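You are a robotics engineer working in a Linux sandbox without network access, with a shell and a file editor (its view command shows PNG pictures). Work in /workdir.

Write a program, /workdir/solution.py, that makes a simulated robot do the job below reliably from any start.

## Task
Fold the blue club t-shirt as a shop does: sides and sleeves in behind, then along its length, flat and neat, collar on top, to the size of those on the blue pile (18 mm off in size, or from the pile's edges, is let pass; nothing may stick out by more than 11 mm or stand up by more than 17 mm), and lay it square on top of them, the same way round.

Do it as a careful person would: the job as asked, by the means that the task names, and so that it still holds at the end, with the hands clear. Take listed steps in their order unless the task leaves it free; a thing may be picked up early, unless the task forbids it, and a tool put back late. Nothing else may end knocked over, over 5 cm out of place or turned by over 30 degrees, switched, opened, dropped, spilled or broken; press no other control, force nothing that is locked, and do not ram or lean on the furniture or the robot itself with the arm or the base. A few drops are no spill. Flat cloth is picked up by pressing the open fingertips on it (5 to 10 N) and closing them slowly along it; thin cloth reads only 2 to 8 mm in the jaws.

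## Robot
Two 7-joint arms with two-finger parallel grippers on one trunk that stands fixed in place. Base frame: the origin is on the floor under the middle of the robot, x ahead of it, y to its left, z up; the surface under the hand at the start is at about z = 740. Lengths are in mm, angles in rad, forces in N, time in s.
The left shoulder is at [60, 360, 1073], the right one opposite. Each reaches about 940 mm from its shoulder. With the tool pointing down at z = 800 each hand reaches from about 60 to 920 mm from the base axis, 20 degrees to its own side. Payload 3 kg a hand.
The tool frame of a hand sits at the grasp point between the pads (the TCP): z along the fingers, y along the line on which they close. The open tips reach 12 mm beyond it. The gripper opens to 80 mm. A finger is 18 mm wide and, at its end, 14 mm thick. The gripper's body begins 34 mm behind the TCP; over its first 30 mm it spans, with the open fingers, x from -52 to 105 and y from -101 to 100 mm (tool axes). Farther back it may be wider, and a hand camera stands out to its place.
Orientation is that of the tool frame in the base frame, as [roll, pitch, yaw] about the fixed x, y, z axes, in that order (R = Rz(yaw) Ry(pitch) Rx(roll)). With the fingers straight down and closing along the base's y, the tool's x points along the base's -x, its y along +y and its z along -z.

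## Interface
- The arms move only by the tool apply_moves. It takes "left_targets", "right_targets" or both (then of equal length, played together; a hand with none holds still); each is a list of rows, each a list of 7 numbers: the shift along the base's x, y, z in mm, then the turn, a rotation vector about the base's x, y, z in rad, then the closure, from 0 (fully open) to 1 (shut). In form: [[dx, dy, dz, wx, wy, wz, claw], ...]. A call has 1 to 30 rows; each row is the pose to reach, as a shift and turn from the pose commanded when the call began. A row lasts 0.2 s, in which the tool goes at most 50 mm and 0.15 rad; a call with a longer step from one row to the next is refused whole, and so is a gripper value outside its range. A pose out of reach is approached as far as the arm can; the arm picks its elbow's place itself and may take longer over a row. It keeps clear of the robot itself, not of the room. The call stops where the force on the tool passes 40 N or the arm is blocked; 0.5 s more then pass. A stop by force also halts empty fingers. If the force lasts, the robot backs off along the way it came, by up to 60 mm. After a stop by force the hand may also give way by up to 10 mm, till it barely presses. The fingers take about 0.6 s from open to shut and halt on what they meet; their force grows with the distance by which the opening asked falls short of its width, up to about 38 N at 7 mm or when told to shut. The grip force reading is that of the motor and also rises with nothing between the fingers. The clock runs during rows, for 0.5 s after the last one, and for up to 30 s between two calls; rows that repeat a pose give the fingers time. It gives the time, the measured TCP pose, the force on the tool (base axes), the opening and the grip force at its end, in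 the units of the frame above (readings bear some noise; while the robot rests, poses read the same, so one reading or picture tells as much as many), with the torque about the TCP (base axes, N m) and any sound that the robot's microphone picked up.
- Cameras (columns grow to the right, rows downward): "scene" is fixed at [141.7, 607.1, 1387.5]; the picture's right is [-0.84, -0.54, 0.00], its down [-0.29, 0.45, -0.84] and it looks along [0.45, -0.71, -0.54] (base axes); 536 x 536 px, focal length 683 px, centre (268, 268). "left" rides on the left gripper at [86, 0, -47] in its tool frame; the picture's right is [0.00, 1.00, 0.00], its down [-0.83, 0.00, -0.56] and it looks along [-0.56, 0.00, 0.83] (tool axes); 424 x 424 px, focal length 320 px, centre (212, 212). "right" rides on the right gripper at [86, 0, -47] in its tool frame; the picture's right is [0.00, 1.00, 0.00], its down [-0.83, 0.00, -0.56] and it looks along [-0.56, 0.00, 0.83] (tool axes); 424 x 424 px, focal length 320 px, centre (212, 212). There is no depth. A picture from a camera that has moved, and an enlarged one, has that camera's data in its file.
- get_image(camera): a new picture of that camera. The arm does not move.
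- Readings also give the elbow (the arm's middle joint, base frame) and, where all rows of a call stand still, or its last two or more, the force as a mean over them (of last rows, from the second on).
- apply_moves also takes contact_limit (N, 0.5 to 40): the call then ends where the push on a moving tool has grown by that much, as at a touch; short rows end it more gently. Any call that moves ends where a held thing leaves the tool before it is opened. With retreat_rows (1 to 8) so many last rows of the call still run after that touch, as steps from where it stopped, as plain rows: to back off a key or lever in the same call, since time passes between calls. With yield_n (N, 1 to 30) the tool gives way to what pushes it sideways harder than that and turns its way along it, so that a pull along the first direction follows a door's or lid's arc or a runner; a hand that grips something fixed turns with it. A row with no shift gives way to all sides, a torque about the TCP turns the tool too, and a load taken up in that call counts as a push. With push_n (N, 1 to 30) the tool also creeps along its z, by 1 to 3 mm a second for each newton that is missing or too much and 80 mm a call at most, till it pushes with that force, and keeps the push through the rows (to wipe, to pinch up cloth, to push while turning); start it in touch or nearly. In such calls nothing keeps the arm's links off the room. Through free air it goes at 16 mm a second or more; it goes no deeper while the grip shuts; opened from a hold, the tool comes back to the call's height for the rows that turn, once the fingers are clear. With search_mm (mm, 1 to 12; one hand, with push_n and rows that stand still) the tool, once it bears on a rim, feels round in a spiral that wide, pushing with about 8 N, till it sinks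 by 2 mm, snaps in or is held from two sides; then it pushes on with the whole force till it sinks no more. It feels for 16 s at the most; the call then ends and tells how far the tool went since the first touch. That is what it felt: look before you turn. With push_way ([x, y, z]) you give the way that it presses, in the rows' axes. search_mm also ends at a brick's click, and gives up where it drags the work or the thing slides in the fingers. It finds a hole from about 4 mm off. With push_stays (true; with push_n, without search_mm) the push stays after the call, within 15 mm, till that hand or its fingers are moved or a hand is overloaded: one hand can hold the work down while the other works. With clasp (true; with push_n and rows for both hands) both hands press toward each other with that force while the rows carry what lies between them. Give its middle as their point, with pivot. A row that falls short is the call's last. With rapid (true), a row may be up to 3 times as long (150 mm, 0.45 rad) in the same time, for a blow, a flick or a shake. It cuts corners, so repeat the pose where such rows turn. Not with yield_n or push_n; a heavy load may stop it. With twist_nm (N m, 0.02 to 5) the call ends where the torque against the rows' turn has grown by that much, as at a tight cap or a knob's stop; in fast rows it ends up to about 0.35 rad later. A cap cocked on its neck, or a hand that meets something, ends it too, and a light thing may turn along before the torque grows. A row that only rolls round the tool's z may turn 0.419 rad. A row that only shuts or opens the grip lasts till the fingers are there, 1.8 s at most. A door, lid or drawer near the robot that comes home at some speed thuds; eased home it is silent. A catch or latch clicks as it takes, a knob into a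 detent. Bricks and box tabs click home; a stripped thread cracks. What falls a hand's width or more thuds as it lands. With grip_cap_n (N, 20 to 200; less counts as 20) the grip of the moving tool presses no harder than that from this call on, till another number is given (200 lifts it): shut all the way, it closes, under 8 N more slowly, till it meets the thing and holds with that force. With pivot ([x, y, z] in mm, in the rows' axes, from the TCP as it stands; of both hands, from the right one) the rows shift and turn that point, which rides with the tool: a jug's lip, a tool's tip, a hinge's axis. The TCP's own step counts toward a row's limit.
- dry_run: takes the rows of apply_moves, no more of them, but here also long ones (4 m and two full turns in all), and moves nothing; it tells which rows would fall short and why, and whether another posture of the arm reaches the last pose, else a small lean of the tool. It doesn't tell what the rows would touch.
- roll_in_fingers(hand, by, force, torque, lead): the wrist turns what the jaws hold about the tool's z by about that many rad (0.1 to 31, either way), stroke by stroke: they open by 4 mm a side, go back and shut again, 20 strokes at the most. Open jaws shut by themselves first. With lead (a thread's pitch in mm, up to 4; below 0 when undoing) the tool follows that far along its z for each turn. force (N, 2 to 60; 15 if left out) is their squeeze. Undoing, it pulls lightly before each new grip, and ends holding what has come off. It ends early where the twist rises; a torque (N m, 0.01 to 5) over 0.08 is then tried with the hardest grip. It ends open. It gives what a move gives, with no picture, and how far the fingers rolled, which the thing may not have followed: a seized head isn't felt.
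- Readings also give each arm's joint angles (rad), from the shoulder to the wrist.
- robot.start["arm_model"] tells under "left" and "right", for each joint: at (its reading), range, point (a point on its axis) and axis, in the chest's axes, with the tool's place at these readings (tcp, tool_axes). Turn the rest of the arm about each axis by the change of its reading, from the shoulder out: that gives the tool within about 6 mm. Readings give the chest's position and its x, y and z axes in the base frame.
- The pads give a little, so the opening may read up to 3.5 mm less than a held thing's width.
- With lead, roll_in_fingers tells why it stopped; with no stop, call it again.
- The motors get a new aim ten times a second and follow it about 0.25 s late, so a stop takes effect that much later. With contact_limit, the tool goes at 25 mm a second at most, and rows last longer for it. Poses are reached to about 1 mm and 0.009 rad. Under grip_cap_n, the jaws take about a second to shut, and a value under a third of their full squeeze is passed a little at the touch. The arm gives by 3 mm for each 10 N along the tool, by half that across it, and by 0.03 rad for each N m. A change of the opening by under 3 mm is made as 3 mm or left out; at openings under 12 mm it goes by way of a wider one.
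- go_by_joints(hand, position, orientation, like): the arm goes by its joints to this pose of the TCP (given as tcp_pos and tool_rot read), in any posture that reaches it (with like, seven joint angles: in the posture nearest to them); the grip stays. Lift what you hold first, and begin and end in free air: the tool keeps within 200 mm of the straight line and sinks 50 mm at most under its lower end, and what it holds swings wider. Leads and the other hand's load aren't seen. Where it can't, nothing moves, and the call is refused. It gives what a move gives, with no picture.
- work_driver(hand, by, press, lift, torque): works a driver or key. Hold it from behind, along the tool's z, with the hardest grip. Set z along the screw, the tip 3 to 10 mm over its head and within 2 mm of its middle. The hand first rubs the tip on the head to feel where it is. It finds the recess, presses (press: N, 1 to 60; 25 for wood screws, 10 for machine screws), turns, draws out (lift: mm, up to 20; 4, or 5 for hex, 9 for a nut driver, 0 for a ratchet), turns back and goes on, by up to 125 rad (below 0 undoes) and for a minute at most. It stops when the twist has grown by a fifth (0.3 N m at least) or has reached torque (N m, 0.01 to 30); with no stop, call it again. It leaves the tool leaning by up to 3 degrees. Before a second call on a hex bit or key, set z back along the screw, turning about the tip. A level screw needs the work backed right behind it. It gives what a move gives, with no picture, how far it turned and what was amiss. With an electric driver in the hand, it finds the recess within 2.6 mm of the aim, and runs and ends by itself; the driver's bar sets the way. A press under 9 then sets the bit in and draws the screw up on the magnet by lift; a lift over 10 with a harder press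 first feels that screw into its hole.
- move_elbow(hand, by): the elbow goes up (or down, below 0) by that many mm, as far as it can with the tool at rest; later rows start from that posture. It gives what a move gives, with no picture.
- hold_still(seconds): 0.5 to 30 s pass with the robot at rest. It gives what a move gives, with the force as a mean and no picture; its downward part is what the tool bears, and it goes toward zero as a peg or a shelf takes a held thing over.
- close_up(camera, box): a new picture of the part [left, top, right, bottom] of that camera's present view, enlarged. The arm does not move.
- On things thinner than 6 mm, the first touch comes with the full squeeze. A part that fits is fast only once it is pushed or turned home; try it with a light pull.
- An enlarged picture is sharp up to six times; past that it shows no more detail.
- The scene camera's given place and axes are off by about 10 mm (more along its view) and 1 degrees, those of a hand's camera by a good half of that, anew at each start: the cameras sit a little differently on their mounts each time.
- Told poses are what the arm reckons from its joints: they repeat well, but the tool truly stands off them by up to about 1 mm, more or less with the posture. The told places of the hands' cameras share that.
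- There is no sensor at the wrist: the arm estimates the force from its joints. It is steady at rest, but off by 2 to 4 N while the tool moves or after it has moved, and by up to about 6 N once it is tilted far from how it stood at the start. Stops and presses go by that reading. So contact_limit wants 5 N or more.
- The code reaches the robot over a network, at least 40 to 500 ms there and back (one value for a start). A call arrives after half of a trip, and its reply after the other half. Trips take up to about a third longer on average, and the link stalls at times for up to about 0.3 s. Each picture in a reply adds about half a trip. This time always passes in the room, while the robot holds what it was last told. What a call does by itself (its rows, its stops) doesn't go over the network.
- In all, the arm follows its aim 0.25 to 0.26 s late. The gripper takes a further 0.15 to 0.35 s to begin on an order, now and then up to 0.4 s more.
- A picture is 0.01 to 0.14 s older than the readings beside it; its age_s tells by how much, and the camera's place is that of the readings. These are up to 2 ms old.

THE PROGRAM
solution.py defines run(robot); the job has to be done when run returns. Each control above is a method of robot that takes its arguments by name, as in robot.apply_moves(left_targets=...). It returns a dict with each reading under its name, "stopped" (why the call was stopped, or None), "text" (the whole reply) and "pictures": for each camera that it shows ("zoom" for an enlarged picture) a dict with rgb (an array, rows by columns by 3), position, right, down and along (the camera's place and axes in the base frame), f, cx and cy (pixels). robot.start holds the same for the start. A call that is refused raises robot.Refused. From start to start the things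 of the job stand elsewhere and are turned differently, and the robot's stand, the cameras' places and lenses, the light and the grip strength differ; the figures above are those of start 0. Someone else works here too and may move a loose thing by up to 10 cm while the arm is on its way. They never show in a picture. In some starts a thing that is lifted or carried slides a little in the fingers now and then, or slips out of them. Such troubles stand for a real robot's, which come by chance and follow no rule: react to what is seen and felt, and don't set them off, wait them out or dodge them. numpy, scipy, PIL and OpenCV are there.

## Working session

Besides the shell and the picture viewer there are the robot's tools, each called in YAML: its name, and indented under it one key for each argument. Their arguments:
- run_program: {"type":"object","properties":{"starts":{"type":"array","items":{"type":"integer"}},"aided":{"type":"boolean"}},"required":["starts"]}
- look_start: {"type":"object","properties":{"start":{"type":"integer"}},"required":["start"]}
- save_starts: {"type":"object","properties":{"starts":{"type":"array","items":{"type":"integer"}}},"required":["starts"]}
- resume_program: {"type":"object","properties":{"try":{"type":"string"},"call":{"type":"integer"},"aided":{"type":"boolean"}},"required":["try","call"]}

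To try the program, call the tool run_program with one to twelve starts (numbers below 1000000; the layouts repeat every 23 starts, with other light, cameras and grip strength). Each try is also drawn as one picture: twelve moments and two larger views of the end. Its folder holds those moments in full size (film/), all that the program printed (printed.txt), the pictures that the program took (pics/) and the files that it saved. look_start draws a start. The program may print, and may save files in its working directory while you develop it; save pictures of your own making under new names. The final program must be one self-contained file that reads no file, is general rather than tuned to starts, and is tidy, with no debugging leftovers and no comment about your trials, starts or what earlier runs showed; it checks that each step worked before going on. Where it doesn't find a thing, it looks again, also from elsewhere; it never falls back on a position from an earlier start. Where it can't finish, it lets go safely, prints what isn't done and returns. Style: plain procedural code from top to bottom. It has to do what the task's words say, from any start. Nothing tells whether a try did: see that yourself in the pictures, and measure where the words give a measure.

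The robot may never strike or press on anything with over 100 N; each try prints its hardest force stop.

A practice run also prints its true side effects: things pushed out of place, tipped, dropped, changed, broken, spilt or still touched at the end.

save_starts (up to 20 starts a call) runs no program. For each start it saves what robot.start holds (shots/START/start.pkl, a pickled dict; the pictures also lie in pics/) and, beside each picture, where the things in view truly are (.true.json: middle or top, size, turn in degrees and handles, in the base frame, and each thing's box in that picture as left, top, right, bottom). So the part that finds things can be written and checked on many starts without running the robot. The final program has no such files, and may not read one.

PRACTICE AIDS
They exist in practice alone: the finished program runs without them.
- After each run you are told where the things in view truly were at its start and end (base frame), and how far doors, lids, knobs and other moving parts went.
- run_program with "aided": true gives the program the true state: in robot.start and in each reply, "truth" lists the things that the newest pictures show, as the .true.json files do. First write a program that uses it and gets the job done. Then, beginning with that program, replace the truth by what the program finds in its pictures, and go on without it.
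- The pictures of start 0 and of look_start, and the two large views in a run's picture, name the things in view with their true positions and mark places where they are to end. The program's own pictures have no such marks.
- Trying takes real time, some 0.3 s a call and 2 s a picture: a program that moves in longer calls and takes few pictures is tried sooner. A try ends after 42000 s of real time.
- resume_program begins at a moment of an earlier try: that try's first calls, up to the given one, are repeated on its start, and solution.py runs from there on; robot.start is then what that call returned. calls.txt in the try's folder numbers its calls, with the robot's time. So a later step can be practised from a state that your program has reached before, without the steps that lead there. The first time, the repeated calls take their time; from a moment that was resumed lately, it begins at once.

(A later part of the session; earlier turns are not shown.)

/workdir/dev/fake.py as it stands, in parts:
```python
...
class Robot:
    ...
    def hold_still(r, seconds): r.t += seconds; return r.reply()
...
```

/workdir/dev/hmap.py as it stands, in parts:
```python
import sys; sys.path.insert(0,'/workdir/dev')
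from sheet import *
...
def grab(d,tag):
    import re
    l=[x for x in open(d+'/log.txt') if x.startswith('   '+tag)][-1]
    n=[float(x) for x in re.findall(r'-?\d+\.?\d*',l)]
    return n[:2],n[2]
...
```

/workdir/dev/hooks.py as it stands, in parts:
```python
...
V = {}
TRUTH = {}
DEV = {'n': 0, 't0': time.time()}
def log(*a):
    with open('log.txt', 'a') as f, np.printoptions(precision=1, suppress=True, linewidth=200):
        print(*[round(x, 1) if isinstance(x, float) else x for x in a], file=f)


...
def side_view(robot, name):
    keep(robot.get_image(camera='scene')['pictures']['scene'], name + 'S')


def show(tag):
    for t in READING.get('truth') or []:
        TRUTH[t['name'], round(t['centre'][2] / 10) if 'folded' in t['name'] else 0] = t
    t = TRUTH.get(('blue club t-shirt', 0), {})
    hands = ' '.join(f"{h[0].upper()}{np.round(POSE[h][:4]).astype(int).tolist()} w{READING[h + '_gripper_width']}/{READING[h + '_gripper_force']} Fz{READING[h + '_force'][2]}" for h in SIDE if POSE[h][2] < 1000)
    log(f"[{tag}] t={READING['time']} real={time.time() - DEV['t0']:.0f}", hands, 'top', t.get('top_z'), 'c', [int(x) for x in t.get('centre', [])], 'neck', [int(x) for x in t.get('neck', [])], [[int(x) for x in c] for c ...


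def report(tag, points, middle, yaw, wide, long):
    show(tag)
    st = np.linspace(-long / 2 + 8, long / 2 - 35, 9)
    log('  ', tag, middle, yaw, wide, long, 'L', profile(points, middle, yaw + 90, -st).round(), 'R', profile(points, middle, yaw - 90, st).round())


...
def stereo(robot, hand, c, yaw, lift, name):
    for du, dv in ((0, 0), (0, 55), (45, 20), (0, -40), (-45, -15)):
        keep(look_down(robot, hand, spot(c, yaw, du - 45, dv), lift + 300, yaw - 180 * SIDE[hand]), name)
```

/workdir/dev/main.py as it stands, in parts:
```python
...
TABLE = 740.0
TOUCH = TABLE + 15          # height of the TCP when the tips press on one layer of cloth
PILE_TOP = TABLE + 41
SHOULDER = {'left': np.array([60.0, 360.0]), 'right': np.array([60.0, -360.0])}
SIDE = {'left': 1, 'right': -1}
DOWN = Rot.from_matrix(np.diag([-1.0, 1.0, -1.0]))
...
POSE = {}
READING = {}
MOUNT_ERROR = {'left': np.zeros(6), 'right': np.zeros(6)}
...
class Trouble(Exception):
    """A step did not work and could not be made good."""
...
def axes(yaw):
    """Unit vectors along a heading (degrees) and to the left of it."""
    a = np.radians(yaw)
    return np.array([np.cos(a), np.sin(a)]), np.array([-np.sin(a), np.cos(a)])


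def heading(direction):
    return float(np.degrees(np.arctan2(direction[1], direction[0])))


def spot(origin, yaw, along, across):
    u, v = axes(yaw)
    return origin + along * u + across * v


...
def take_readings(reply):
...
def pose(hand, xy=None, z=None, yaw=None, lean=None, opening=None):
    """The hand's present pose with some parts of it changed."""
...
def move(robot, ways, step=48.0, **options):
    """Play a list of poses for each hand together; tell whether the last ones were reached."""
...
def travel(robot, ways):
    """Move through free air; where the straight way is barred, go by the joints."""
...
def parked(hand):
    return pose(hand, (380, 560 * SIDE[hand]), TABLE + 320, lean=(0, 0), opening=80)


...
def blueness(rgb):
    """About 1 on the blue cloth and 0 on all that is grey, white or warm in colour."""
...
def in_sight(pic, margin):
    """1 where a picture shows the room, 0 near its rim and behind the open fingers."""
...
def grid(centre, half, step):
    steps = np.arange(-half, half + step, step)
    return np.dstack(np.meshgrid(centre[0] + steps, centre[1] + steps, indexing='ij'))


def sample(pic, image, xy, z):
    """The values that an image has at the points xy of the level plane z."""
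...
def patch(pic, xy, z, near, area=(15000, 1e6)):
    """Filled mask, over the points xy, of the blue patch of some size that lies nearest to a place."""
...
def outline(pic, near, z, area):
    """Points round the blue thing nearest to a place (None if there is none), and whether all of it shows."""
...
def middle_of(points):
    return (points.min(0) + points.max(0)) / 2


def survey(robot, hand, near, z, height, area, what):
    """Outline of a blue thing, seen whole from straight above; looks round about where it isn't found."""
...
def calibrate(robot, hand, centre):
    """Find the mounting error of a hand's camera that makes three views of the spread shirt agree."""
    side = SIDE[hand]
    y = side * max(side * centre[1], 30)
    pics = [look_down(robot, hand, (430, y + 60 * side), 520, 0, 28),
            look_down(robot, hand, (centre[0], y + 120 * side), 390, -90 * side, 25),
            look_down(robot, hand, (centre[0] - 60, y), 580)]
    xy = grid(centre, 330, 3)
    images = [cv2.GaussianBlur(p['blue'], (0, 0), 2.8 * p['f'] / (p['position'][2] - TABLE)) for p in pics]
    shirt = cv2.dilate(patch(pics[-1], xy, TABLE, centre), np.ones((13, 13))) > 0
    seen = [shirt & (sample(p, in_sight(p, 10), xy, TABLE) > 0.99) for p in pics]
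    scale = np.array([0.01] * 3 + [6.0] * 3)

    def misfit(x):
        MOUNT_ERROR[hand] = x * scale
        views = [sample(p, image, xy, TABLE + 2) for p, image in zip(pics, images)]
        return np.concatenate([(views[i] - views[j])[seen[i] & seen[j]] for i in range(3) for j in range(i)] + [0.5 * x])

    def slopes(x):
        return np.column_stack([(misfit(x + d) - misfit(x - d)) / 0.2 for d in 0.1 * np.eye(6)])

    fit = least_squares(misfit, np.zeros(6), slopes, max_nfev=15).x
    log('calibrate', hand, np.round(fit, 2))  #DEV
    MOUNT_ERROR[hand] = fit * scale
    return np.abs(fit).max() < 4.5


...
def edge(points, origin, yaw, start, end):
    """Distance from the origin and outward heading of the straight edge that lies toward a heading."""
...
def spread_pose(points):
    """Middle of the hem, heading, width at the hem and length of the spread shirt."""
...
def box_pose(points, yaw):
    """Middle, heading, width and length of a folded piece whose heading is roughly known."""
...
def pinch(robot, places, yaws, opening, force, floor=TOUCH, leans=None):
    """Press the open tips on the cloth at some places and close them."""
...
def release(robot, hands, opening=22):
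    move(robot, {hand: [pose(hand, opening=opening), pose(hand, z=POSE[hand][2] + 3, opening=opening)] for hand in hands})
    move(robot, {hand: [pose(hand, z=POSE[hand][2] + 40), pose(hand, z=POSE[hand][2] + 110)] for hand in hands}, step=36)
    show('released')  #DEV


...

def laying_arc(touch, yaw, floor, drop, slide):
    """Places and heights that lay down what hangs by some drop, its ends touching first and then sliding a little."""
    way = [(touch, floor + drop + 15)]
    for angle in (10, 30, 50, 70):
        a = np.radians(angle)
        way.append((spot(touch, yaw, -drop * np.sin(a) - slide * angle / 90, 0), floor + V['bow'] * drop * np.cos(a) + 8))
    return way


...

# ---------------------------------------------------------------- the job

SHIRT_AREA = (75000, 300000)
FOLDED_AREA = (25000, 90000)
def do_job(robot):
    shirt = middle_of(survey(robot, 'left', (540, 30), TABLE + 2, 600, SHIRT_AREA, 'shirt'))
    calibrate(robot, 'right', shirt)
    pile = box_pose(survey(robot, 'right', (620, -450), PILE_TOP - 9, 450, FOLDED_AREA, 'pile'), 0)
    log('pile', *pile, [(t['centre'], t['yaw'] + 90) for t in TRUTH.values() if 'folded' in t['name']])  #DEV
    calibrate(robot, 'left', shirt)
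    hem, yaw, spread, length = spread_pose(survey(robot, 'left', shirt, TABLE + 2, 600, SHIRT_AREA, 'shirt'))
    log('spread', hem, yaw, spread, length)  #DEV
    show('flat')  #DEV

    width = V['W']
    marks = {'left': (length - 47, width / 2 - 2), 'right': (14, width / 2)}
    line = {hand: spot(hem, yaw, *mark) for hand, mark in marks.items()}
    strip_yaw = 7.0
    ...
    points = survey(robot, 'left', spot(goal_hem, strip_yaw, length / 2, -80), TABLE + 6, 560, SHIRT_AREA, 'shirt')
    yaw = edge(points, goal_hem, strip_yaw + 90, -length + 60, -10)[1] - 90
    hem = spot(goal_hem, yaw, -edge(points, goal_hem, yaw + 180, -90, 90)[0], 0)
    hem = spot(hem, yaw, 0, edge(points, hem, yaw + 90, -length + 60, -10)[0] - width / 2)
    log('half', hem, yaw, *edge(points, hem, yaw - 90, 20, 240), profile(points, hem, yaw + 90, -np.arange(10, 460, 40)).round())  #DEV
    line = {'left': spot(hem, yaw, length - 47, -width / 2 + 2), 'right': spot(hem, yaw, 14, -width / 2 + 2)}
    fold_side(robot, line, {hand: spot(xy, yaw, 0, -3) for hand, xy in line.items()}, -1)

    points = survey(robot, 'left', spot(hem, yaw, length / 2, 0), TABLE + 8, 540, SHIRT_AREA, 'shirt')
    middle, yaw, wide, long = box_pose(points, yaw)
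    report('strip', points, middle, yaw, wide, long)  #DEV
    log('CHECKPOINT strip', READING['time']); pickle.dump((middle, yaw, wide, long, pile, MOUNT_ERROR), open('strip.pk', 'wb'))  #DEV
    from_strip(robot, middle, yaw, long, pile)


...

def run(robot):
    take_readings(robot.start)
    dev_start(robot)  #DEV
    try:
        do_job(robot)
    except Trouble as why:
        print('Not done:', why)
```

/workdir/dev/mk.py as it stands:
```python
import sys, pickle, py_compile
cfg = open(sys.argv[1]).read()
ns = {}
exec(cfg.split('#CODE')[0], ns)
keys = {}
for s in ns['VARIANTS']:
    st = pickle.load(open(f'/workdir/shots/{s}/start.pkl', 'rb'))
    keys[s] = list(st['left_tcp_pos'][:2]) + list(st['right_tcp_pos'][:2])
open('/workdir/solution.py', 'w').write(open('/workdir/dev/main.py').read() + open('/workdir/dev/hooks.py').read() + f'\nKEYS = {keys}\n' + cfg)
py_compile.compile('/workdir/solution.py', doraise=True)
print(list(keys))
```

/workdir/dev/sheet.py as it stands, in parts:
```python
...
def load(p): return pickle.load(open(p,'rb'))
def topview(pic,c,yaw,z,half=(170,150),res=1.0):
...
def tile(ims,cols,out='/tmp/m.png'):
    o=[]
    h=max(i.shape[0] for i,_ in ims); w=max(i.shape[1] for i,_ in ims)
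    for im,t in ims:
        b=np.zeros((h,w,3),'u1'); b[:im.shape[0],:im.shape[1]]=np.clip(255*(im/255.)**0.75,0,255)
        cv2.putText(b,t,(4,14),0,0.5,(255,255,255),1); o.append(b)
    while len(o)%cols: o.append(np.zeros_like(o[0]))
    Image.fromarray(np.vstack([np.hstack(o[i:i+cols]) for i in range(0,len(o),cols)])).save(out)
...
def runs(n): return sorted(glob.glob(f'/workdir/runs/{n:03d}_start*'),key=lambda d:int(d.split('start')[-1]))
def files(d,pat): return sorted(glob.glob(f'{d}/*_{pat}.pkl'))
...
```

```bash
cd /workdir/dev && python3 - <<'E'
import sys,re; sys.path.insert(0,'/workdir/dev')
from sheet import *
import main as M
def nums(l): return [float(x) for x in re.findall(r'-?\d+\.?\d*',l)]
ims=[]
for d in runs(13)+runs(14):
    L=open(d+'/log.txt').read().split('\n')
    fl=[l for l in L if l.startswith('[flat')][0]; n=nums(fl.split('neck')[1]); neck=np.array(n[:2]); cs=np.array(n[3:]).reshape(4,3)[:,:2]
    hem=cs[:2].mean(0); ty=M.heading(neck-hem)
    al=files(d,'*'); ip=max(i for i,f in enumerate(al) if f.endswith('_pile.pkl'))
    for f in al[ip+1:]:
        pic=load(f); M.MOUNT_ERROR['left']=pic['err']; pic['blue']=M.blueness(pic['rgb'])
        pts,whole=M.outline(pic,(hem+neck)/2,742,M.SHIRT_AREA)
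        if whole: break
    h,yaw,w,l=M.spread_pose(pts)
    u,v=M.axes(ty); U,Vv=(pts-hem)@u,(pts-hem)@v
    tipL=np.argmax(Vv); tipR=np.argmin(Vv)
    cl=np.argmax(U-1000*(Vv<0)); cr=np.argmax(U-1000*(Vv>0))
    # symmetric fit
    print(d[-11:].replace('start',''),'dyaw %.2f'%(yaw-ty),'hemline %.2f'%(M.edge(pts,hem,ty+180,-140,140)[1]-180-ty),'dhem',np.round([(h-hem)@u,(h-hem)@v],1),'w %.0f l %.0f'%(w,l),'tips',np.round([U[tipL],Vv[tipL],U[tipR],Vv[tipR]]),'collar',np.round([Vv[cl],Vv[cr]]),[x for x in L if x.startswith('calibrate left')][0][15:])
    if len(ims)<4 and d[-2:] in('t0','22','t1'):
        im=topview(pic,M.spot(hem,ty,250,0),ty,742,(290,300),1.3).copy(); 
        for vv in(-182.5,0,182.5): x=int((300-vv)/1.3); cv2.line(im,(x,0),(x,500),(255,0,0),1)
        ims.append((im,d[-11:]))
tile(ims,4)
E
```

```text
/013_0 dyaw 1.38 hemline 1.33 dhem [ 0.6 -2.9] w 361 l 494 tips [ 364.  283.  384. -271.] collar [ 66. -46.] [-0.7  1.  -2.1 -0.2 -0.5  0.3]
/013_1 dyaw -0.34 hemline -0.33 dhem [-0.7  2. ] w 364 l 500 tips [ 379.  281.  372. -281.] collar [ 55. -59.] [ 0.  -0.8  0.   0.   1.   2. ]
/013_3 dyaw 0.23 hemline 0.19 dhem [-0.1  0.6] w 361 l 495 tips [ 369.  279.  375. -276.] collar [ 60. -54.] [-1.4 -0.3  0.1 -0.4  0.8  1.4]
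/013_4 dyaw 0.72 hemline 0.67 dhem [-0.6 -0.6] w 364 l 499 tips [ 372.  284.  376. -275.] collar [ 63. -51.] [ 1.   0.3 -0.3 -0.  -0.1  0.6]
/013_5 dyaw 0.29 hemline 0.25 dhem [-1.2  1.4] w 364 l 498 tips [ 373.  283.  376. -277.] collar [ 59. -55.] [-0.5  0.7 -0.8 -0.3 -0.   2.7]
/013_7 dyaw -0.01 hemline -0.02 dhem [ 1.5 -0. ] w 363 l 497 tips [ 378.  279.  375. -279.] collar [ 58. -56.] [-0.   1.  -0.1  0.1 -0.9  0.3]
/013_9 dyaw 0.71 hemline 0.78 dhem [-0.7 -1.6] w 363 l 498 tips [ 373.  283.  375. -276.] collar [ 62. -53.] [ 0.2  0.5 -0.7 -0.8 -0.1  1.5]
013_12 dyaw -0.22 hemline -0.18 dhem [-0.7  0.7] w 363 l 497 tips [ 377.  278.  371. -280.] collar [ 55. -57.] [-0.  -1.6  0.5  0.3 -0.1  1. ]
013_14 dyaw 0.68 hemline 0.66 dhem [ 0.4 -1.3] w 363 l 498 tips [ 370.  282.  382. -276.] collar [ 61. -51.] [ 0.3 -0.1 -1.  -0.4 -0.5  0.3]
013_18 dyaw 0.63 hemline 0.67 dhem [ 1.6 -2. ] w 361 l 495 tips [ 370.  280.  380. -276.] collar [ 60. -54.] [-0.8 -0.5 -0.6 -0.3  0.2 -0.5]
013_19 dyaw 0.70 hemline 0.69 dhem [ 0.2 -3.4] w 363 l 498 tips [ 376.  281.  375. -278.] collar [ 58. -56.] [ 0.1 -0.3 -1.5 -0.4 -0.1 -0.8]
013_22 dyaw 1.01 hemline 0.96 dhem [ 0.4 -3. ] w 362 l 496 tips [ 372.  281.  378. -275.] collar [ 63. -51.] [ 0.1  0.6 -1.4 -0.8  0.5  2.1]
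/014_0 dyaw 1.76 hemline 1.71 dhem [ 1.6 -4.1] w 361 l 495 tips [ 365.  285.  385. -271.] collar [ 67. -44.] [-0.7  1.  -2.8 -0.3 -0.5  0.3]
/014_1 dyaw -0.21 hemline -0.23 dhem [0.2 0.3] w 364 l 499 tips [ 381.  279.  371. -281.] collar [ 55. -60.] [ 0.1 -0.8 -0.1  0.   1.   2.2]
/014_3 dyaw 0.80 hemline 0.79 dhem [-0.3 -1.2] w 362 l 496 tips [ 369.  283.  380. -275.] collar [ 62. -51.] [-1.5 -0.5 -0.9 -0.2  0.6  1.1]
/014_4 dyaw 0.94 hemline 0.87 dhem [-0.6 -1.4] w 364 l 498 tips [ 369.  284.  377. -274.] collar [ 63. -51.] [ 1.   0.3 -0.7 -0.  -0.1  0.6]
/014_5 dyaw 1.02 hemline 1.01 dhem [ 0.3 -0.5] w 364 l 498 tips [ 371.  286.  381. -274.] collar [ 64. -50.] [-0.6  0.7 -2.1 -0.4 -0.2  2.7]
/014_7 dyaw 0.03 hemline 0.01 dhem [ 1.3 -0.2] w 363 l 497 tips [ 377.  279.  374. -279.] collar [ 56. -57.] [ 0.1  1.1 -0.1  0.1 -0.8  0.3]
/014_9 dyaw 0.42 hemline 0.44 dhem [-1.  -0.4] w 363 l 498 tips [ 374.  282.  373. -277.] collar [ 59. -54.] [ 0.3  0.5 -0.1 -0.9 -0.   1.5]
014_12 dyaw -0.18 hemline -0.11 dhem [-0.5  0.7] w 364 l 498 tips [ 378.  279.  372. -280.] collar [ 55. -58.] [-0.2 -1.6  0.3  0.3 -0.2  0.8]
014_14 dyaw 0.85 hemline 0.87 dhem [-0.1 -2. ] w 364 l 499 tips [ 371.  283.  382. -276.] collar [ 62. -52.] [ 0.2 -0.1 -1.2 -0.4 -0.6  0. ]
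014_18 dyaw 0.54 hemline 0.54 dhem [ 1.7 -2.2] w 361 l 495 tips [ 372.  279.  380. -277.] collar [ 60. -54.] [-0.6 -0.4 -0.4 -0.4  0.3 -0.5]
014_19 dyaw 0.30 hemline 0.30 dhem [ 1.  -1.7] w 363 l 498 tips [ 378.  280.  375. -279.] collar [ 56. -57.] [ 0.2 -0.3 -0.9 -0.4  0.  -0.7]
014_22 dyaw 0.99 hemline 0.97 dhem [ 0.5 -2.7] w 362 l 496 tips [ 373.  282.  379. -275.] collar [ 63. -51.] [ 0.2  0.5 -1.4 -0.7  0.5  2.1]
```

View /tmp/m.png

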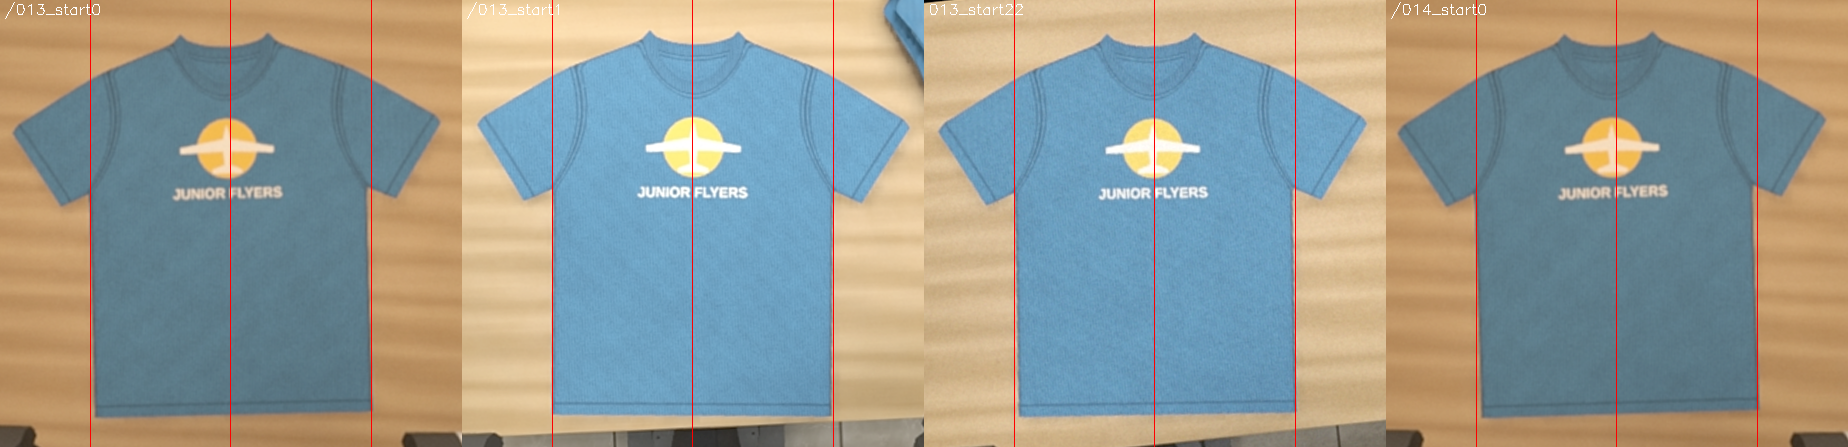

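```bash
cd /workdir/dev && ls ../runs/013_start0/pics | head -30 | tr '\n' ' '; cat ../runs/013_start0/pics/$(ls ../runs/013_start0/pics | grep left.json | sed -n 2p) | cut -c1-600; cat > calt.py <<'E'
import sys,re,json; sys.path.insert(0,'/workdir/dev')
from sheet import *
import main as M
from scipy.optimize import least_squares
def nums(l): return [float(x) for x in re.findall(r'-?\d+\.?\d*',l)]
def pics_of(d,hand):
    o=[]
    for f in sorted(glob.glob(f'{d}/pics/*_{hand}.png')):
        j=json.load(open(f[:-3]+'json')); p={k:(np.array(v) if isinstance(v,list) else v) for k,v in j.items()}
        p['rgb']=np.array(Image.open(f).convert('RGB')); p['hand']=hand; p['file']=f; o.append(p)
    return o
E
python3 - <<'E'
from calt import *
for p in pics_of('/workdir/runs/013_start0','left')[:8]: print(p['file'][-14:],{k:(np.round(v,2).tolist() if not isinstance(v,str) else v) for k,v in p.items() if k not in('rgb','file','hand')})
E
```

```text
000_left.json 000_left.png 000_right.json 000_right.png 000_scene.json 000_scene.png 003_left.json 003_left.png 005_right.json 005_right.png 008_right.json 008_right.png 010_right.json 010_right.png 013_right.json 013_right.png 016_left.json 016_left.png 018_left.json 018_left.png 021_left.json 021_left.png 023_left.json 023_left.png 040_left.json 040_left.png 053_left.json 053_left.png 061_scene.json 061_scene.png {"position": [479.7, 30.7, 1340.2], "right": [-0.0002, -1.0, -0.0002], "down": [-1.0, 0.0002, 0.0097], "along": [-0.0097, 0.0002, -1.0], "f": 319.6, "cx": 212.0, "cy": 212.0, "age_s": 0.115}
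s/000_left.png {'position': [448.7, 335.2, 1070.8], 'right': [-0.0, 1.0, -0.0], 'down': [0.83, 0.0, 0.56], 'along': [0.56, 0.0, -0.83], 'f': 319.6, 'cx': 212.0, 'cy': 212.0, 'age_s': 0.11}
s/003_left.png {'position': [479.7, 30.7, 1340.2], 'right': [-0.0, -1.0, -0.0], 'down': [-1.0, 0.0, 0.01], 'along': [-0.01, 0.0, -1.0], 'f': 319.6, 'cx': 212.0, 'cy': 212.0, 'age_s': 0.12}
s/016_left.png {'position': [429.8, 160.8, 1260.5], 'right': [-0.0, 1.0, 0.01], 'down': [0.99, -0.0, 0.11], 'along': [0.11, 0.01, -0.99], 'f': 319.6, 'cx': 212.0, 'cy': 212.0, 'age_s': 0.11}
s/018_left.png {'position': [565.7, 221.3, 1130.2], 'right': [1.0, -0.0, -0.0], 'down': [-0.0, -0.99, 0.16], 'along': [-0.0, -0.16, -0.99], 'f': 319.6, 'cx': 212.0, 'cy': 212.0, 'age_s': 0.1}
s/021_left.png {'position': [504.6, 100.8, 1320.2], 'right': [0.0, -1.0, 0.0], 'down': [-1.0, -0.0, -0.0], 'along': [0.0, -0.0, -1.0], 'f': 319.6, 'cx': 212.0, 'cy': 212.0, 'age_s': 0.11}
s/023_left.png {'position': [504.5, 101.5, 1340.9], 'right': [-0.0, -1.0, 0.0], 'down': [-1.0, 0.0, 0.0], 'along': [-0.0, -0.0, -1.0], 'f': 319.6, 'cx': 212.0, 'cy': 212.0, 'age_s': 0.1}
s/040_left.png {'position': [509.2, 71.9, 1300.1], 'right': [0.0, -1.0, 0.0], 'down': [-1.0, -0.0, 0.01], 'along': [-0.01, -0.0, -1.0], 'f': 319.6, 'cx': 212.0, 'cy': 212.0, 'age_s': 0.1}
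s/053_left.png {'position': [499.1, 164.1, 1280.6], 'right': [-0.0, -1.0, -0.0], 'down': [-1.0, 0.0, 0.01], 'along': [-0.01, 0.0, -1.0], 'f': 319.6, 'cx': 212.0, 'cy': 212.0, 'age_s': 0.11}
```

```bash
cd /workdir/dev && cat >> calt.py <<'E'
def calib(pics,centre,hand,w):
    xy=M.grid(centre,330,3)
    images=[cv2.GaussianBlur(p['blue'],(0,0),2.8*p['f']/(p['position'][2]-740)) for p in pics]
    M.MOUNT_ERROR[hand]=np.zeros(6)
    shirt=cv2.dilate(M.patch(pics[-1],xy,740,centre),np.ones((13,13)))>0
    seen=[shirt&(M.sample(p,M.in_sight(p,10),xy,740)>0.99) for p in pics]
    scale=np.array([0.01]*3+[6.0]*3)
    def misfit(x):
        M.MOUNT_ERROR[hand]=x*scale
        views=[M.sample(p,im,xy,742) for p,im in zip(pics,images)]
        return np.concatenate([(views[i]-views[j])[seen[i]&seen[j]] for i in range(len(pics)) for j in range(i)]+[w*x])
    def slopes(x): return np.column_stack([(misfit(x+d)-misfit(x-d))/0.2 for d in 0.1*np.eye(6)])
    r=least_squares(misfit,np.zeros(6),slopes,max_nfev=15); M.MOUNT_ERROR[hand]=r.x*scale
    return r.x,2*r.cost
def case(d):
    L=open(d+'/log.txt').read().split('\n')
    fl=[l for l in L if l.startswith('[flat')][0]; n=nums(fl.split('neck')[1]); neck=np.array(n[:2]); cs=np.array(n[3:]).reshape(4,3)[:,:2]
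    hem=cs[:2].mean(0); ty=M.heading(neck-hem); o={}
    for hand in('left','right'):
        P=pics_of(d,hand); i=[k for k,p in enumerate(P) if abs(p['position'][2]-1260)<4 and p['down'][0]>0.9]
        if not i: continue
        i=i[0]; P=P[i:i+5]
        for p in P: p['blue']=M.blueness(p['rgb'])
        o[hand]=P
    return hem,neck,ty,o
E
timeout 560 python3 - <<'E'
from calt import *
from multiprocessing import Pool
WS={'now':np.full(6,.5),'roll':np.array([.5,.5,20,.5,.5,.5]),'r3':np.array([1,1,3,1,1,1.]),'all2':np.array([2,2,6,2,2,1.5])}
def one(d):
    hem,neck,ty,o=case(d); out={}
    for hand,P in o.items():
        for k,w in WS.items():
            x,c=calib(P[:3],(hem+neck)/2,hand,w)
            pts,whole=M.outline(P[2],(hem+neck)/2,742,M.SHIRT_AREA)
            h,yaw,wd,l=M.spread_pose(pts); u,v=M.axes(ty)
            out[hand,k]=[yaw-ty,(h-hem)@u,(h-hem)@v,(M.spot(h,yaw,484,0)-neck)@v,wd-365,c]
    return out
with Pool(2) as p: R=p.map(one,runs(13)+runs(14)[:6])
for hand in('left','right'):
    for k in WS:
        A=np.array([r[hand,k] for r in R if (hand,k) in r]); print(hand,k,len(A),'mean',A.mean(0).round(2),'sd',A.std(0).round(2),'max',np.abs(A).max(0).round(1))
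E
```

```text
left now 18 mean [ 0.6   0.34 -0.8   4.27 -2.03 24.89] sd [0.56 1.01 1.71 3.39 1.04 6.35] max [ 1.9  2.4  5.  11.4  3.9 34.8]
left roll 18 mean [ 0.11 -0.3   0.84  1.8  -2.18 26.26] sd [0.27 0.96 1.12 1.92 1.03 7.03] max [ 0.6  2.2  3.4  4.5  4.  39.1]
left r3 18 mean [ 0.15 -0.35  0.66  1.94 -1.98 28.61] sd [0.27 1.02 1.05 1.9  1.03 7.81] max [ 0.6  2.1  3.2  4.6  3.9 45. ]
left all2 18 mean [ 0.12 -0.51  0.72  1.73 -1.7  34.49] sd [0.27 1.13 1.04 1.85 1.18 9.96] max [ 0.6  2.5  3.2  4.6  4.1 55.6]
right now 17 mean [-10.54  27.32  21.25 -38.7    8.33  20.73] sd [27.73 74.98 58.56 96.   29.78  9.5 ] max [ 86.6 234.2 181.9 301.8  91.6  43.7]
right roll 17 mean [-10.15  26.29  20.46 -36.93   8.49  22.94] sd [27.58 73.71 59.42 95.89 30.04 11.89] max [ 85.9 228.3 184.1 300.6  91.1  54.1]
right r3 17 mean [-10.21  26.38  20.76 -37.09   8.49  23.96] sd [27.56 73.74 59.45 95.68 29.96 11.07] max [ 85.7 228.5 184.2 299.7  91.5  52.1]
right all2 17 mean [-10.16  26.21  20.73 -36.83   8.68  29.28] sd [27.55 73.72 59.63 95.59 30.01 13.34] max [ 85.7 228.2 184.7 299.3  91.9  64.8]
```

```bash
cd /workdir/dev && cp main.py main_c4.py && python3 - <<'E'
s=open('main.py').read()
s=s.replace("""    scale = np.array([0.01] * 3 + [6.0] * 3)
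""","""    scale = np.array([0.01] * 3 + [6.0] * 3)
    trust = np.array([1.5, 1.5, 8.0, 1.5, 1.5, 1.0])
""").replace("+ [0.5 * x])","+ [trust * x])")
a=s.index("def laying_arc("); b=s.index("# ---------------------------------------------------------------- the job")
s=s[:a]+'''def take_by_crease(robot, crease, yaw, floor):
    """Pinch body and both folded-in sides on a line across the shirt, the hands back to back."""
    v = axes(yaw)[1]
    places = {hand: spot(crease, yaw, 0, side * V['s'] / 2) for hand, side in SIDE.items()}
    for attempt in range(3):
        pinch(robot, places, {hand: yaw - 90 * side for hand, side in SIDE.items()}, V['lopen'] + 8 * attempt, V['lforce'], floor,
              {hand: -side * V['lam'] * v for hand, side in SIDE.items()})
        if all(READING[hand + '_gripper_width'] > 4.9 for hand in SIDE):
            return
        release(robot, places, V['lopen'])
    raise Trouble('the folded sides could not be pinched')


def back_to_back(xy, z, yaw, tilt=0.0):
    """Poses of both hands that hold the crease at a place."""
    u, v = axes(yaw)
    return {hand: pose(hand, xy + side * (V['s'] + V['stretch']) / 2 * v, z, yaw - 90 * side, tilt * u - side * V['lam'] * v)
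            for hand, side in SIDE.items()}


def move_both(robot, poses, step):
    return move(robot, {hand: [both[hand] for both in poses] for hand in SIDE}, step)


def lay_on_pile(robot, crease, crease_yaw, drop, spine, yaw, floor=TOUCH):
    """Lift the shirt by the crease till both halves hang, and lay them on the pile toward the robot."""
    top = TOUCH + 41
    touch = spot(spine, yaw, drop + V['slide'] + 10, 0)
    ahead = spot(crease, crease_yaw, 0 if floor == TOUCH else drop, 0)
    move_both(robot, [back_to_back(crease, floor + 35, crease_yaw), back_to_back((crease + ahead * 0.6) / 1.6, floor + 0.75 * drop, crease_yaw),
                      back_to_back(ahead, top + drop + 45, crease_yaw), back_to_back(touch, top + drop + 45, yaw)], V['speed'])
    if V['wait']:
        take_readings(robot.hold_still(seconds=V['wait']))
    show('hang'); side_view(robot, 'hang')  #DEV
    way = [back_to_back(touch, top + drop + 15, yaw)]
    for angle in (10, 30, 50, 70):
        a = np.radians(angle)
        way.append(back_to_back(spot(touch, yaw, -drop * np.sin(a) - V['slide'] * angle / 90, 0), top + V['bow'] * drop * np.cos(a) + 8, yaw))
    move_both(robot, way + [back_to_back(spine, top + 16, yaw)], 25)
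    show('laid')  #DEV
    release(robot, SIDE, 30)


def press_edges(robot, middle, yaw, stations, z):
    """Press both side edges flat at some places along them."""
    ways = {hand: [] for hand in SIDE}
    for along in stations:
        for hand, side in SIDE.items():
            xy = spot(middle, yaw, along, side * V['pv'])
            ways[hand] += [pose(hand, xy, z + h, yaw - 90 * side, (0, 0), V['popen']) for h in (45, 12, 0, 0, 45)]
    move(robot, {hand: [way[0] + [0, 0, 40, 0, 0, 0, 0], *way, way[-1] + [0, 0, 60, 0, 0, 0, 0]] for hand, way in ways.items()}, step=30)


# ---------------------------------------------------------------- moving the pile

def shove(robot, pile, goal):
    """Slide the pile to a goal with the open fingers of the right hand against a side of its lower shirt.

    From the left the hand leans back, so that it keeps clear of a shirt on top.
    """
    middle, yaw, wide, _ = pile
    u, v = axes(yaw)
    shift = goal - middle
    side = -np.sign(shift @ v)
    lean, tips, z = (42, 15, TABLE + 18) if side > 0 else (0, 9, TABLE + 23)
    contact = spot(middle, yaw, -0.3 * wide * (shift @ u) / abs(shift @ v), side * (wide / 2 + tips))
    clear = side * (25 if side > 0 else 10) * v

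    def at(xy, height):
        return pose('right', xy, height, yaw + 90 * side, -lean * v, 80)

    if not travel(robot, {'right': [at(contact + clear, z + 130)], 'left': [parked('left')]}):
        raise Trouble('the hand could not reach the pile')
    move(robot, {'right': [at(contact + clear, z + 60)]})
    move(robot, {'right': [at(contact + clear, z)]}, step=10, contact_limit=8)
    show('down')  #DEV
    move(robot, {'right': [at(contact, z)]}, step=8)
    move(robot, {'right': [at(contact + k * shift, z) for k in (0.02, 0.06, 0.94, 0.98, 1)]}, step=20)
    show('shoved')  #DEV
    move(robot, {'right': [at(contact + shift + side * 25 * v, height) for height in (z, z + 130)]}, step=30)


def station_for(pile):
    """A place within reach of both hands to which one push brings the pile."""
    middle, yaw = pile[:2]
    way = axes(np.clip(heading(np.array([550.0, STATION_Y]) - middle), yaw + 70, yaw + 116))[0]
    return middle + way * (STATION_Y - middle[1]) / way[1]


'''+s[b:]
s=s.replace("PILE_TOP = TABLE + 41\n","PILE_TOP = TABLE + 41\nSTATION_Y = -160.0\n")
a=s.index("    points = survey(robot, 'left', spot(hem, yaw, length / 2, 0), TABLE + 8"); b=s.index("def run(robot)")
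s=s[:a]+'''    home = find_pile(robot, pile[0], pile[1])
    shove(robot, home, station_for(home))
    pile = find_pile(robot, station_for(home), home[1])

    points = survey(robot, 'left', spot(hem, yaw, length / 2, 0), TABLE + 8, 540, SHIRT_AREA, 'shirt')
    middle, yaw, wide, long = box_pose(points, yaw)
    report('strip', points, middle, yaw, wide, long)  #DEV
    log('CHECKPOINT strip', READING['time']); pickle.dump((middle, yaw, wide, long, pile, home, MOUNT_ERROR), open('strip.pk', 'wb'))  #DEV
    from_strip(robot, middle, yaw, long, pile, home)


def find_pile(robot, near, yaw):
    pile = box_pose(survey(robot, 'right', near, PILE_TOP - 9, 450, FOLDED_AREA, 'pile'), yaw)
    show('pile'); log('pile', *pile, piles())  #DEV
    return pile


def look_placed(robot, pile, name):  #DEV
    points = survey(robot, 'right', pile[0], PILE_TOP + 12, 400, FOLDED_AREA, name)  #DEV
    report(name, points, *box_pose(points, pile[1]))  #DEV
    log('pile now', piles())  #DEV
    stereo(robot, 'right', pile[0], pile[1], 41, 's' + name)  #DEV


def from_strip(robot, middle, yaw, long, pile, home):
    crease = spot(middle, yaw, V['cr'], 0)
    take_by_crease(robot, crease, yaw, TOUCH)
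    spine = spot(*pile[:2], -V['sp'], 0)
    lay_on_pile(robot, crease, yaw, long / 2 - V['short'], spine, pile[1])
    v = axes(pile[1])[1]
    move(robot, {hand: [pose(hand, POSE[hand][:2] + side * 60 * v)] for hand, side in SIDE.items()})
    look_placed(robot, pile, 'placed')  #DEV
    if V['again']:  #DEV
        crease = spot(spine, pile[1], V['again'], 0)  #DEV
        take_by_crease(robot, crease, pile[1], TOUCH + 43)  #DEV
        lay_on_pile(robot, crease, pile[1], long / 2 - V['short'], spine, pile[1], TOUCH + 41)  #DEV
        move(robot, {hand: [pose(hand, POSE[hand][:2] + side * 60 * v)] for hand, side in SIDE.items()})  #DEV
        look_placed(robot, pile, 'again')  #DEV
    travel(robot, {hand: [pose(hand, spot(*pile[:2], -90, side * 130), PILE_TOP + 130, pile[1] - 90 * side, (0, 0), V['popen'])] for hand, side in SIDE.items()})
    press_edges(robot, pile[0], pile[1], V['pst'], PILE_TOP + 12 + V['patz'])
    show('pressed')  #DEV
    shove(robot, pile, home[0])
    look_placed(robot, home, 'home')  #DEV


'''+s[b:]
s=s.replace("""    pile = box_pose(survey(robot, 'right', (620, -450), PILE_TOP - 9, 450, FOLDED_AREA, 'pile'), 0)
    log('pile', *pile, [(t['centre'], t['yaw'] + 90) for t in TRUTH.values() if 'folded' in t['name']])  #DEV
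""","""    pile = find_pile(robot, (620, -450), 0)
""")
open('main.py','w').write(s)
h=open('hooks.py').read()
h+='''

def piles():
    return [([int(x) for x in t['centre']], t['yaw'] + 90) for k, t in sorted(TRUTH.items(), reverse=True) if 'folded' in t['name']]
'''
open('hooks.py','w').write(h)
E
cat > p1.py <<'E'
BASE = dict(s=84, stretch=2, lam=17)
VARIANTS = {}
#CODE
def do_job(robot):
    pts = survey(robot, 'left', (540, 30), TABLE + 2, 600, SHIRT_AREA, 'shirt')
    calibrate(robot, 'right', middle_of(pts))
    home = find_pile(robot, (620, -450), 0)
    st = station_for(home)
    share = 1.0
    while share > 0.1:
        g = home[0] + share * (st - home[0])
        d = (pts - g) @ np.column_stack(axes(home[1]))
        if not ((np.abs(d[:, 0]) < 135) & (np.abs(d[:, 1]) < 150)).any():
            break
        share -= 0.02
    log('station', st, 'goal', g)
    shove(robot, home, g)
    pile = find_pile(robot, g, home[1])
    shove(robot, pile, home[0])
    find_pile(robot, home[0], home[1])
    log('AIR')
    u, v = axes(home[1])
    for side, a, b in ((-1, home[0], st), (1, st, home[0])):
        at = lambda xy, z: pose('right', xy + side * 130 * v, z, home[1] + 90 * side, -(42 if side > 0 else 0) * v, 80)
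        ok = travel(robot, {'right': [at(a, 900)]})
        ok2 = move(robot, {'right': [at(a, 825 if side < 0 else 820), at(b, 825 if side < 0 else 820), at(b, 900)]})
        log('air', side, ok, ok2, READING['right_joint angles'])
    far = spot(st, home[1], 140, 0)
    both = back_to_back(far, 1070, home[1])
    travel(robot, {h: [both[h] + np.r_[SIDE[h] * 60 * v, np.zeros(5)]] for h in SIDE})
    log('both', move_both(robot, [both, back_to_back(spot(st, home[1], -105, 0), 830, home[1])], 40))
E
python3 mk.py p1.py
```

```text
[]
```

run_program:
  starts: [19,5,4,14,1,18,21,3]
  aided: true

```text
start 19: the program ran to its end; ended at 110 s after 39 calls; force stops 1, the hardest at 40 N; side effects: none; picture: runs/015_start19/film.png
truly, at the start (base frame, mm): blue club t-shirt middle [532.0, 142.0, 742.0], its own corners (two of the hem, then the upper outer ends) [[273.0, 326.0, 742.0], [271.0, -39.0, 743.0], [657.0, -133.0, 743.0], [661.0, 416.0, 743.0]], the middle of its top edge [756.0, 141.0, 742.0], 100% lying open; folded blue t-shirt middle [593.0, -384.0, 771.0], turned -86.0 degrees; folded blue t-shirt middle [604.0, -377.0, 750.0], turned -89.0 degrees
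truly, at the end (base frame, mm): blue club t-shirt middle [532.0, 142.0, 742.0], its own corners (two of the hem, then the upper outer ends) [[273.0, 326.0, 742.0], [271.0, -39.0, 743.0], [657.0, -133.0, 743.0], [661.0, 416.0, 743.0]], the middle of its top edge [756.0, 141.0, 742.0], 100% lying open

start 5: the program ran to its end; ended at 96 s after 39 calls; force stops 0; side effects: none; picture: runs/015_start5/film.png
truly, at the start (base frame, mm): blue club t-shirt middle [584.0, 133.0, 742.0], its own corners (two of the hem, then the upper outer ends) [[277.0, 211.0, 742.0], [407.0, -130.0, 743.0], [801.0, -78.0, 743.0], [605.0, 435.0, 743.0]], the middle of its top edge [794.0, 213.0, 742.0], 100% lying open; folded blue t-shirt middle [655.0, -333.0, 771.0], turned -93.0 degrees; folded blue t-shirt middle [664.0, -333.0, 750.0], turned -96.0 degrees
truly, at the end (base frame, mm): blue club t-shirt middle [584.0, 133.0, 742.0], its own corners (two of the hem, then the upper outer ends) [[277.0, 211.0, 742.0], [407.0, -130.0, 743.0], [801.0, -78.0, 743.0], [605.0, 435.0, 743.0]], the middle of its top edge [794.0, 213.0, 742.0], 100% lying open; folded blue t-shirt middle [647.0, -329.0, 771.0], turned -97.0 degrees; folded blue t-shirt middle [656.0, -336.0, 750.0], turned -96.0 degrees

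start 4: the program ran to its end; ended at 97 s after 37 calls; force stops 0; side effects: none; picture: runs/015_start4/film.png
truly, at the start (base frame, mm): blue club t-shirt middle [557.0, 49.0, 742.0], its own corners (two of the hem, then the upper outer ends) [[329.0, 269.0, 742.0], [272.0, -91.0, 743.0], [639.0, -242.0, 743.0], [725.0, 300.0, 743.0]], the middle of its top edge [778.0, 14.0, 742.0], 100% lying open; folded blue t-shirt middle [525.0, -415.0, 771.0], turned -85.0 degrees; folded blue t-shirt middle [537.0, -408.0, 750.0], turned -88.0 degrees
truly, at the end (base frame, mm): blue club t-shirt middle [557.0, 49.0, 742.0], its own corners (two of the hem, then the upper outer ends) [[329.0, 269.0, 742.0], [272.0, -91.0, 743.0], [639.0, -242.0, 743.0], [725.0, 300.0, 743.0]], the middle of its top edge [778.0, 14.0, 742.0], 100% lying open; folded blue t-shirt middle [522.0, -412.0, 771.0], turned -83.0 degrees; folded blue t-shirt middle [536.0, -410.0, 750.0], turned -85.0 degrees

start 14: the program ran to its end; ended at 113 s after 46 calls; force stops 0; side effects: none; picture: runs/015_start14/film.png
truly, at the start (base frame, mm): blue club t-shirt middle [552.0, -4.0, 742.0], its own corners (two of the hem, then the upper outer ends) [[283.0, 164.0, 742.0], [303.0, -201.0, 743.0], [694.0, -271.0, 743.0], [664.0, 277.0, 743.0]], the middle of its top edge [776.0, 8.0, 742.0], 100% lying open; folded blue t-shirt middle [679.0, -449.0, 771.0], turned -101.0 degrees; folded blue t-shirt middle [689.0, -453.0, 750.0], turned -103.0 degrees
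truly, at the end (base frame, mm): blue club t-shirt middle [552.0, -4.0, 742.0], its own corners (two of the hem, then the upper outer ends) [[283.0, 164.0, 742.0], [303.0, -201.0, 743.0], [694.0, -271.0, 743.0], [664.0, 277.0, 743.0]], the middle of its top edge [776.0, 8.0, 742.0], 100% lying open; folded blue t-shirt middle [672.0, -444.0, 771.0], turned -103.0 degrees; folded blue t-shirt middle [682.0, -455.0, 750.0], turned -104.0 degrees
truly, parts that move: brown carton left bottom flap turns from 90 (shut) to 0 (open) degrees: 0 at the start, 0 to 0 on the way, 0 at the end

start 1: the program ran to its end; ended at 95 s after 39 calls; force stops 0; side effects: none; picture: runs/015_start1/film.png
truly, at the start (base frame, mm): blue club t-shirt middle [507.0, -2.0, 742.0], its own corners (two of the hem, then the upper outer ends) [[257.0, 192.0, 742.0], [239.0, -172.0, 743.0], [620.0, -283.0, 743.0], [647.0, 265.0, 743.0]], the middle of its top edge [731.0, -13.0, 742.0], 100% lying open; folded blue t-shirt middle [717.0, -397.0, 771.0], turned -65.0 degrees; folded blue t-shirt middle [725.0, -388.0, 750.0], turned -68.0 degrees
truly, at the end (base frame, mm): blue club t-shirt middle [507.0, -2.0, 742.0], its own corners (two of the hem, then the upper outer ends) [[257.0, 192.0, 742.0], [239.0, -172.0, 743.0], [621.0, -282.0, 741.0], [647.0, 266.0, 742.0]], the middle of its top edge [731.0, -13.0, 742.0], 100% lying open; folded blue t-shirt middle [712.0, -394.0, 771.0], turned -67.0 degrees; folded blue t-shirt middle [724.0, -390.0, 750.0], turned -69.0 degrees; red motor box middle [308.0, -612.0, 764.0], turned -90.0 degrees
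truly, parts that move: brown carton left wall turns from 90 (shut) to 0 (open) degrees: 2 at the start, 2 to 2 on the way, 2 at the end; brown carton left bottom flap turns from 90 (shut) to 0 (open) degrees: 0 at the start, 0 to 0 on the way, 0 at the end; brown carton left top flap turns from 90 (shut) to 0 (open) degrees: 0 at the start, 0 to 0 on the way, 0 at the end

start 18: the program ran to its end; ended at 99 s after 37 calls; force stops 0; side effects: none; picture: runs/015_start18/film.png
truly, at the start (base frame, mm): blue club t-shirt middle [539.0, -72.0, 742.0], its own corners (two of the hem, then the upper outer ends) [[253.0, 65.0, 742.0], [313.0, -295.0, 743.0], [709.0, -322.0, 743.0], [619.0, 219.0, 743.0]], the middle of its top edge [760.0, -35.0, 742.0], 100% lying open; folded blue t-shirt middle [564.0, -547.0, 771.0], turned -102.0 degrees; folded blue t-shirt middle [573.0, -550.0, 750.0], turned -104.0 degrees; address label middle [530.0, -800.0, 815.0], turned -90.0 degrees
truly, at the end (base frame, mm): blue club t-shirt middle [539.0, -72.0, 742.0], its own corners (two of the hem, then the upper outer ends) [[253.0, 65.0, 742.0], [313.0, -295.0, 743.0], [709.0, -322.0, 743.0], [619.0, 219.0, 743.0]], the middle of its top edge [760.0, -35.0, 742.0], 100% lying open; folded blue t-shirt middle [558.0, -543.0, 771.0], turned -103.0 degrees
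truly, parts that move: brown carton left top flap turns from 90 (shut) to 0 (open) degrees: 0 at the start, 0 to 0 on the way, 0 at the end; brown carton left wall turns from 90 (shut) to 0 (open) degrees: 2 at the start, 2 to 2 on the way, 2 at the end; brown carton front top flap turns from 90 (shut) to 0 (open) degrees: 0 at the start, 0 to 0 on the way, 0 at the end; brown carton left bottom flap turns from 90 (shut) to 0 (open) degrees: 0 at the start, 0 to 0 on the way, 0 at the end; brown carton front bottom flap turns from 90 (shut) to 0 (open) degrees: 0 at the start, 0 to 0 on the way, 0 at the end

start 21: the program ran to its end; ended at 109 s after 47 calls; force stops 0; side effects: none; picture: runs/015_start21/film.png
truly, at the start (base frame, mm): blue club t-shirt middle [572.0, -89.0, 742.0], its own corners (two of the hem, then the upper outer ends) [[313.0, 94.0, 742.0], [312.0, -271.0, 743.0], [698.0, -364.0, 743.0], [699.0, 185.0, 743.0]], the middle of its top edge [796.0, -89.0, 742.0], 100% lying open; folded blue t-shirt middle [703.0, -525.0, 771.0], turned -85.0 degrees; folded blue t-shirt middle [715.0, -517.0, 750.0], turned -88.0 degrees
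truly, at the end (base frame, mm): blue club t-shirt middle [572.0, -89.0, 742.0], its own corners (two of the hem, then the upper outer ends) [[313.0, 94.0, 742.0], [312.0, -271.0, 743.0], [698.0, -364.0, 743.0], [699.0, 185.0, 743.0]], the middle of its top edge [796.0, -89.0, 742.0], 100% lying open; folded blue t-shirt middle [694.0, -521.0, 771.0], turned -92.0 degrees; folded blue t-shirt middle [704.0, -524.0, 750.0], turned -91.0 degrees

start 3: the program ran to its end; ended at 103 s after 39 calls; force stops 2, the hardest at 40 N; side effects: none; picture: runs/015_start3/film.png
truly, at the start (base frame, mm): blue club t-shirt middle [531.0, -52.0, 742.0], its own corners (two of the hem, then the upper outer ends) [[247.0, 91.0, 742.0], [301.0, -270.0, 743.0], [697.0, -305.0, 743.0], [616.0, 238.0, 743.0]], the middle of its top edge [753.0, -19.0, 742.0], 100% lying open; folded blue t-shirt middle [555.0, -565.0, 771.0], turned -75.0 degrees; folded blue t-shirt middle [565.0, -552.0, 750.0], turned -78.0 degrees
truly, at the end (base frame, mm): blue club t-shirt middle [531.0, -52.0, 742.0], its own corners (two of the hem, then the upper outer ends) [[247.0, 91.0, 742.0], [301.0, -270.0, 743.0], [697.0, -305.0, 743.0], [616.0, 238.0, 743.0]], the middle of its top edge [753.0, -19.0, 742.0], 100% lying open; folded blue t-shirt middle [554.0, -520.0, 750.0], turned -73.0 degrees; folded blue t-shirt middle [544.0, -537.0, 771.0], turned -70.0 degrees
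```

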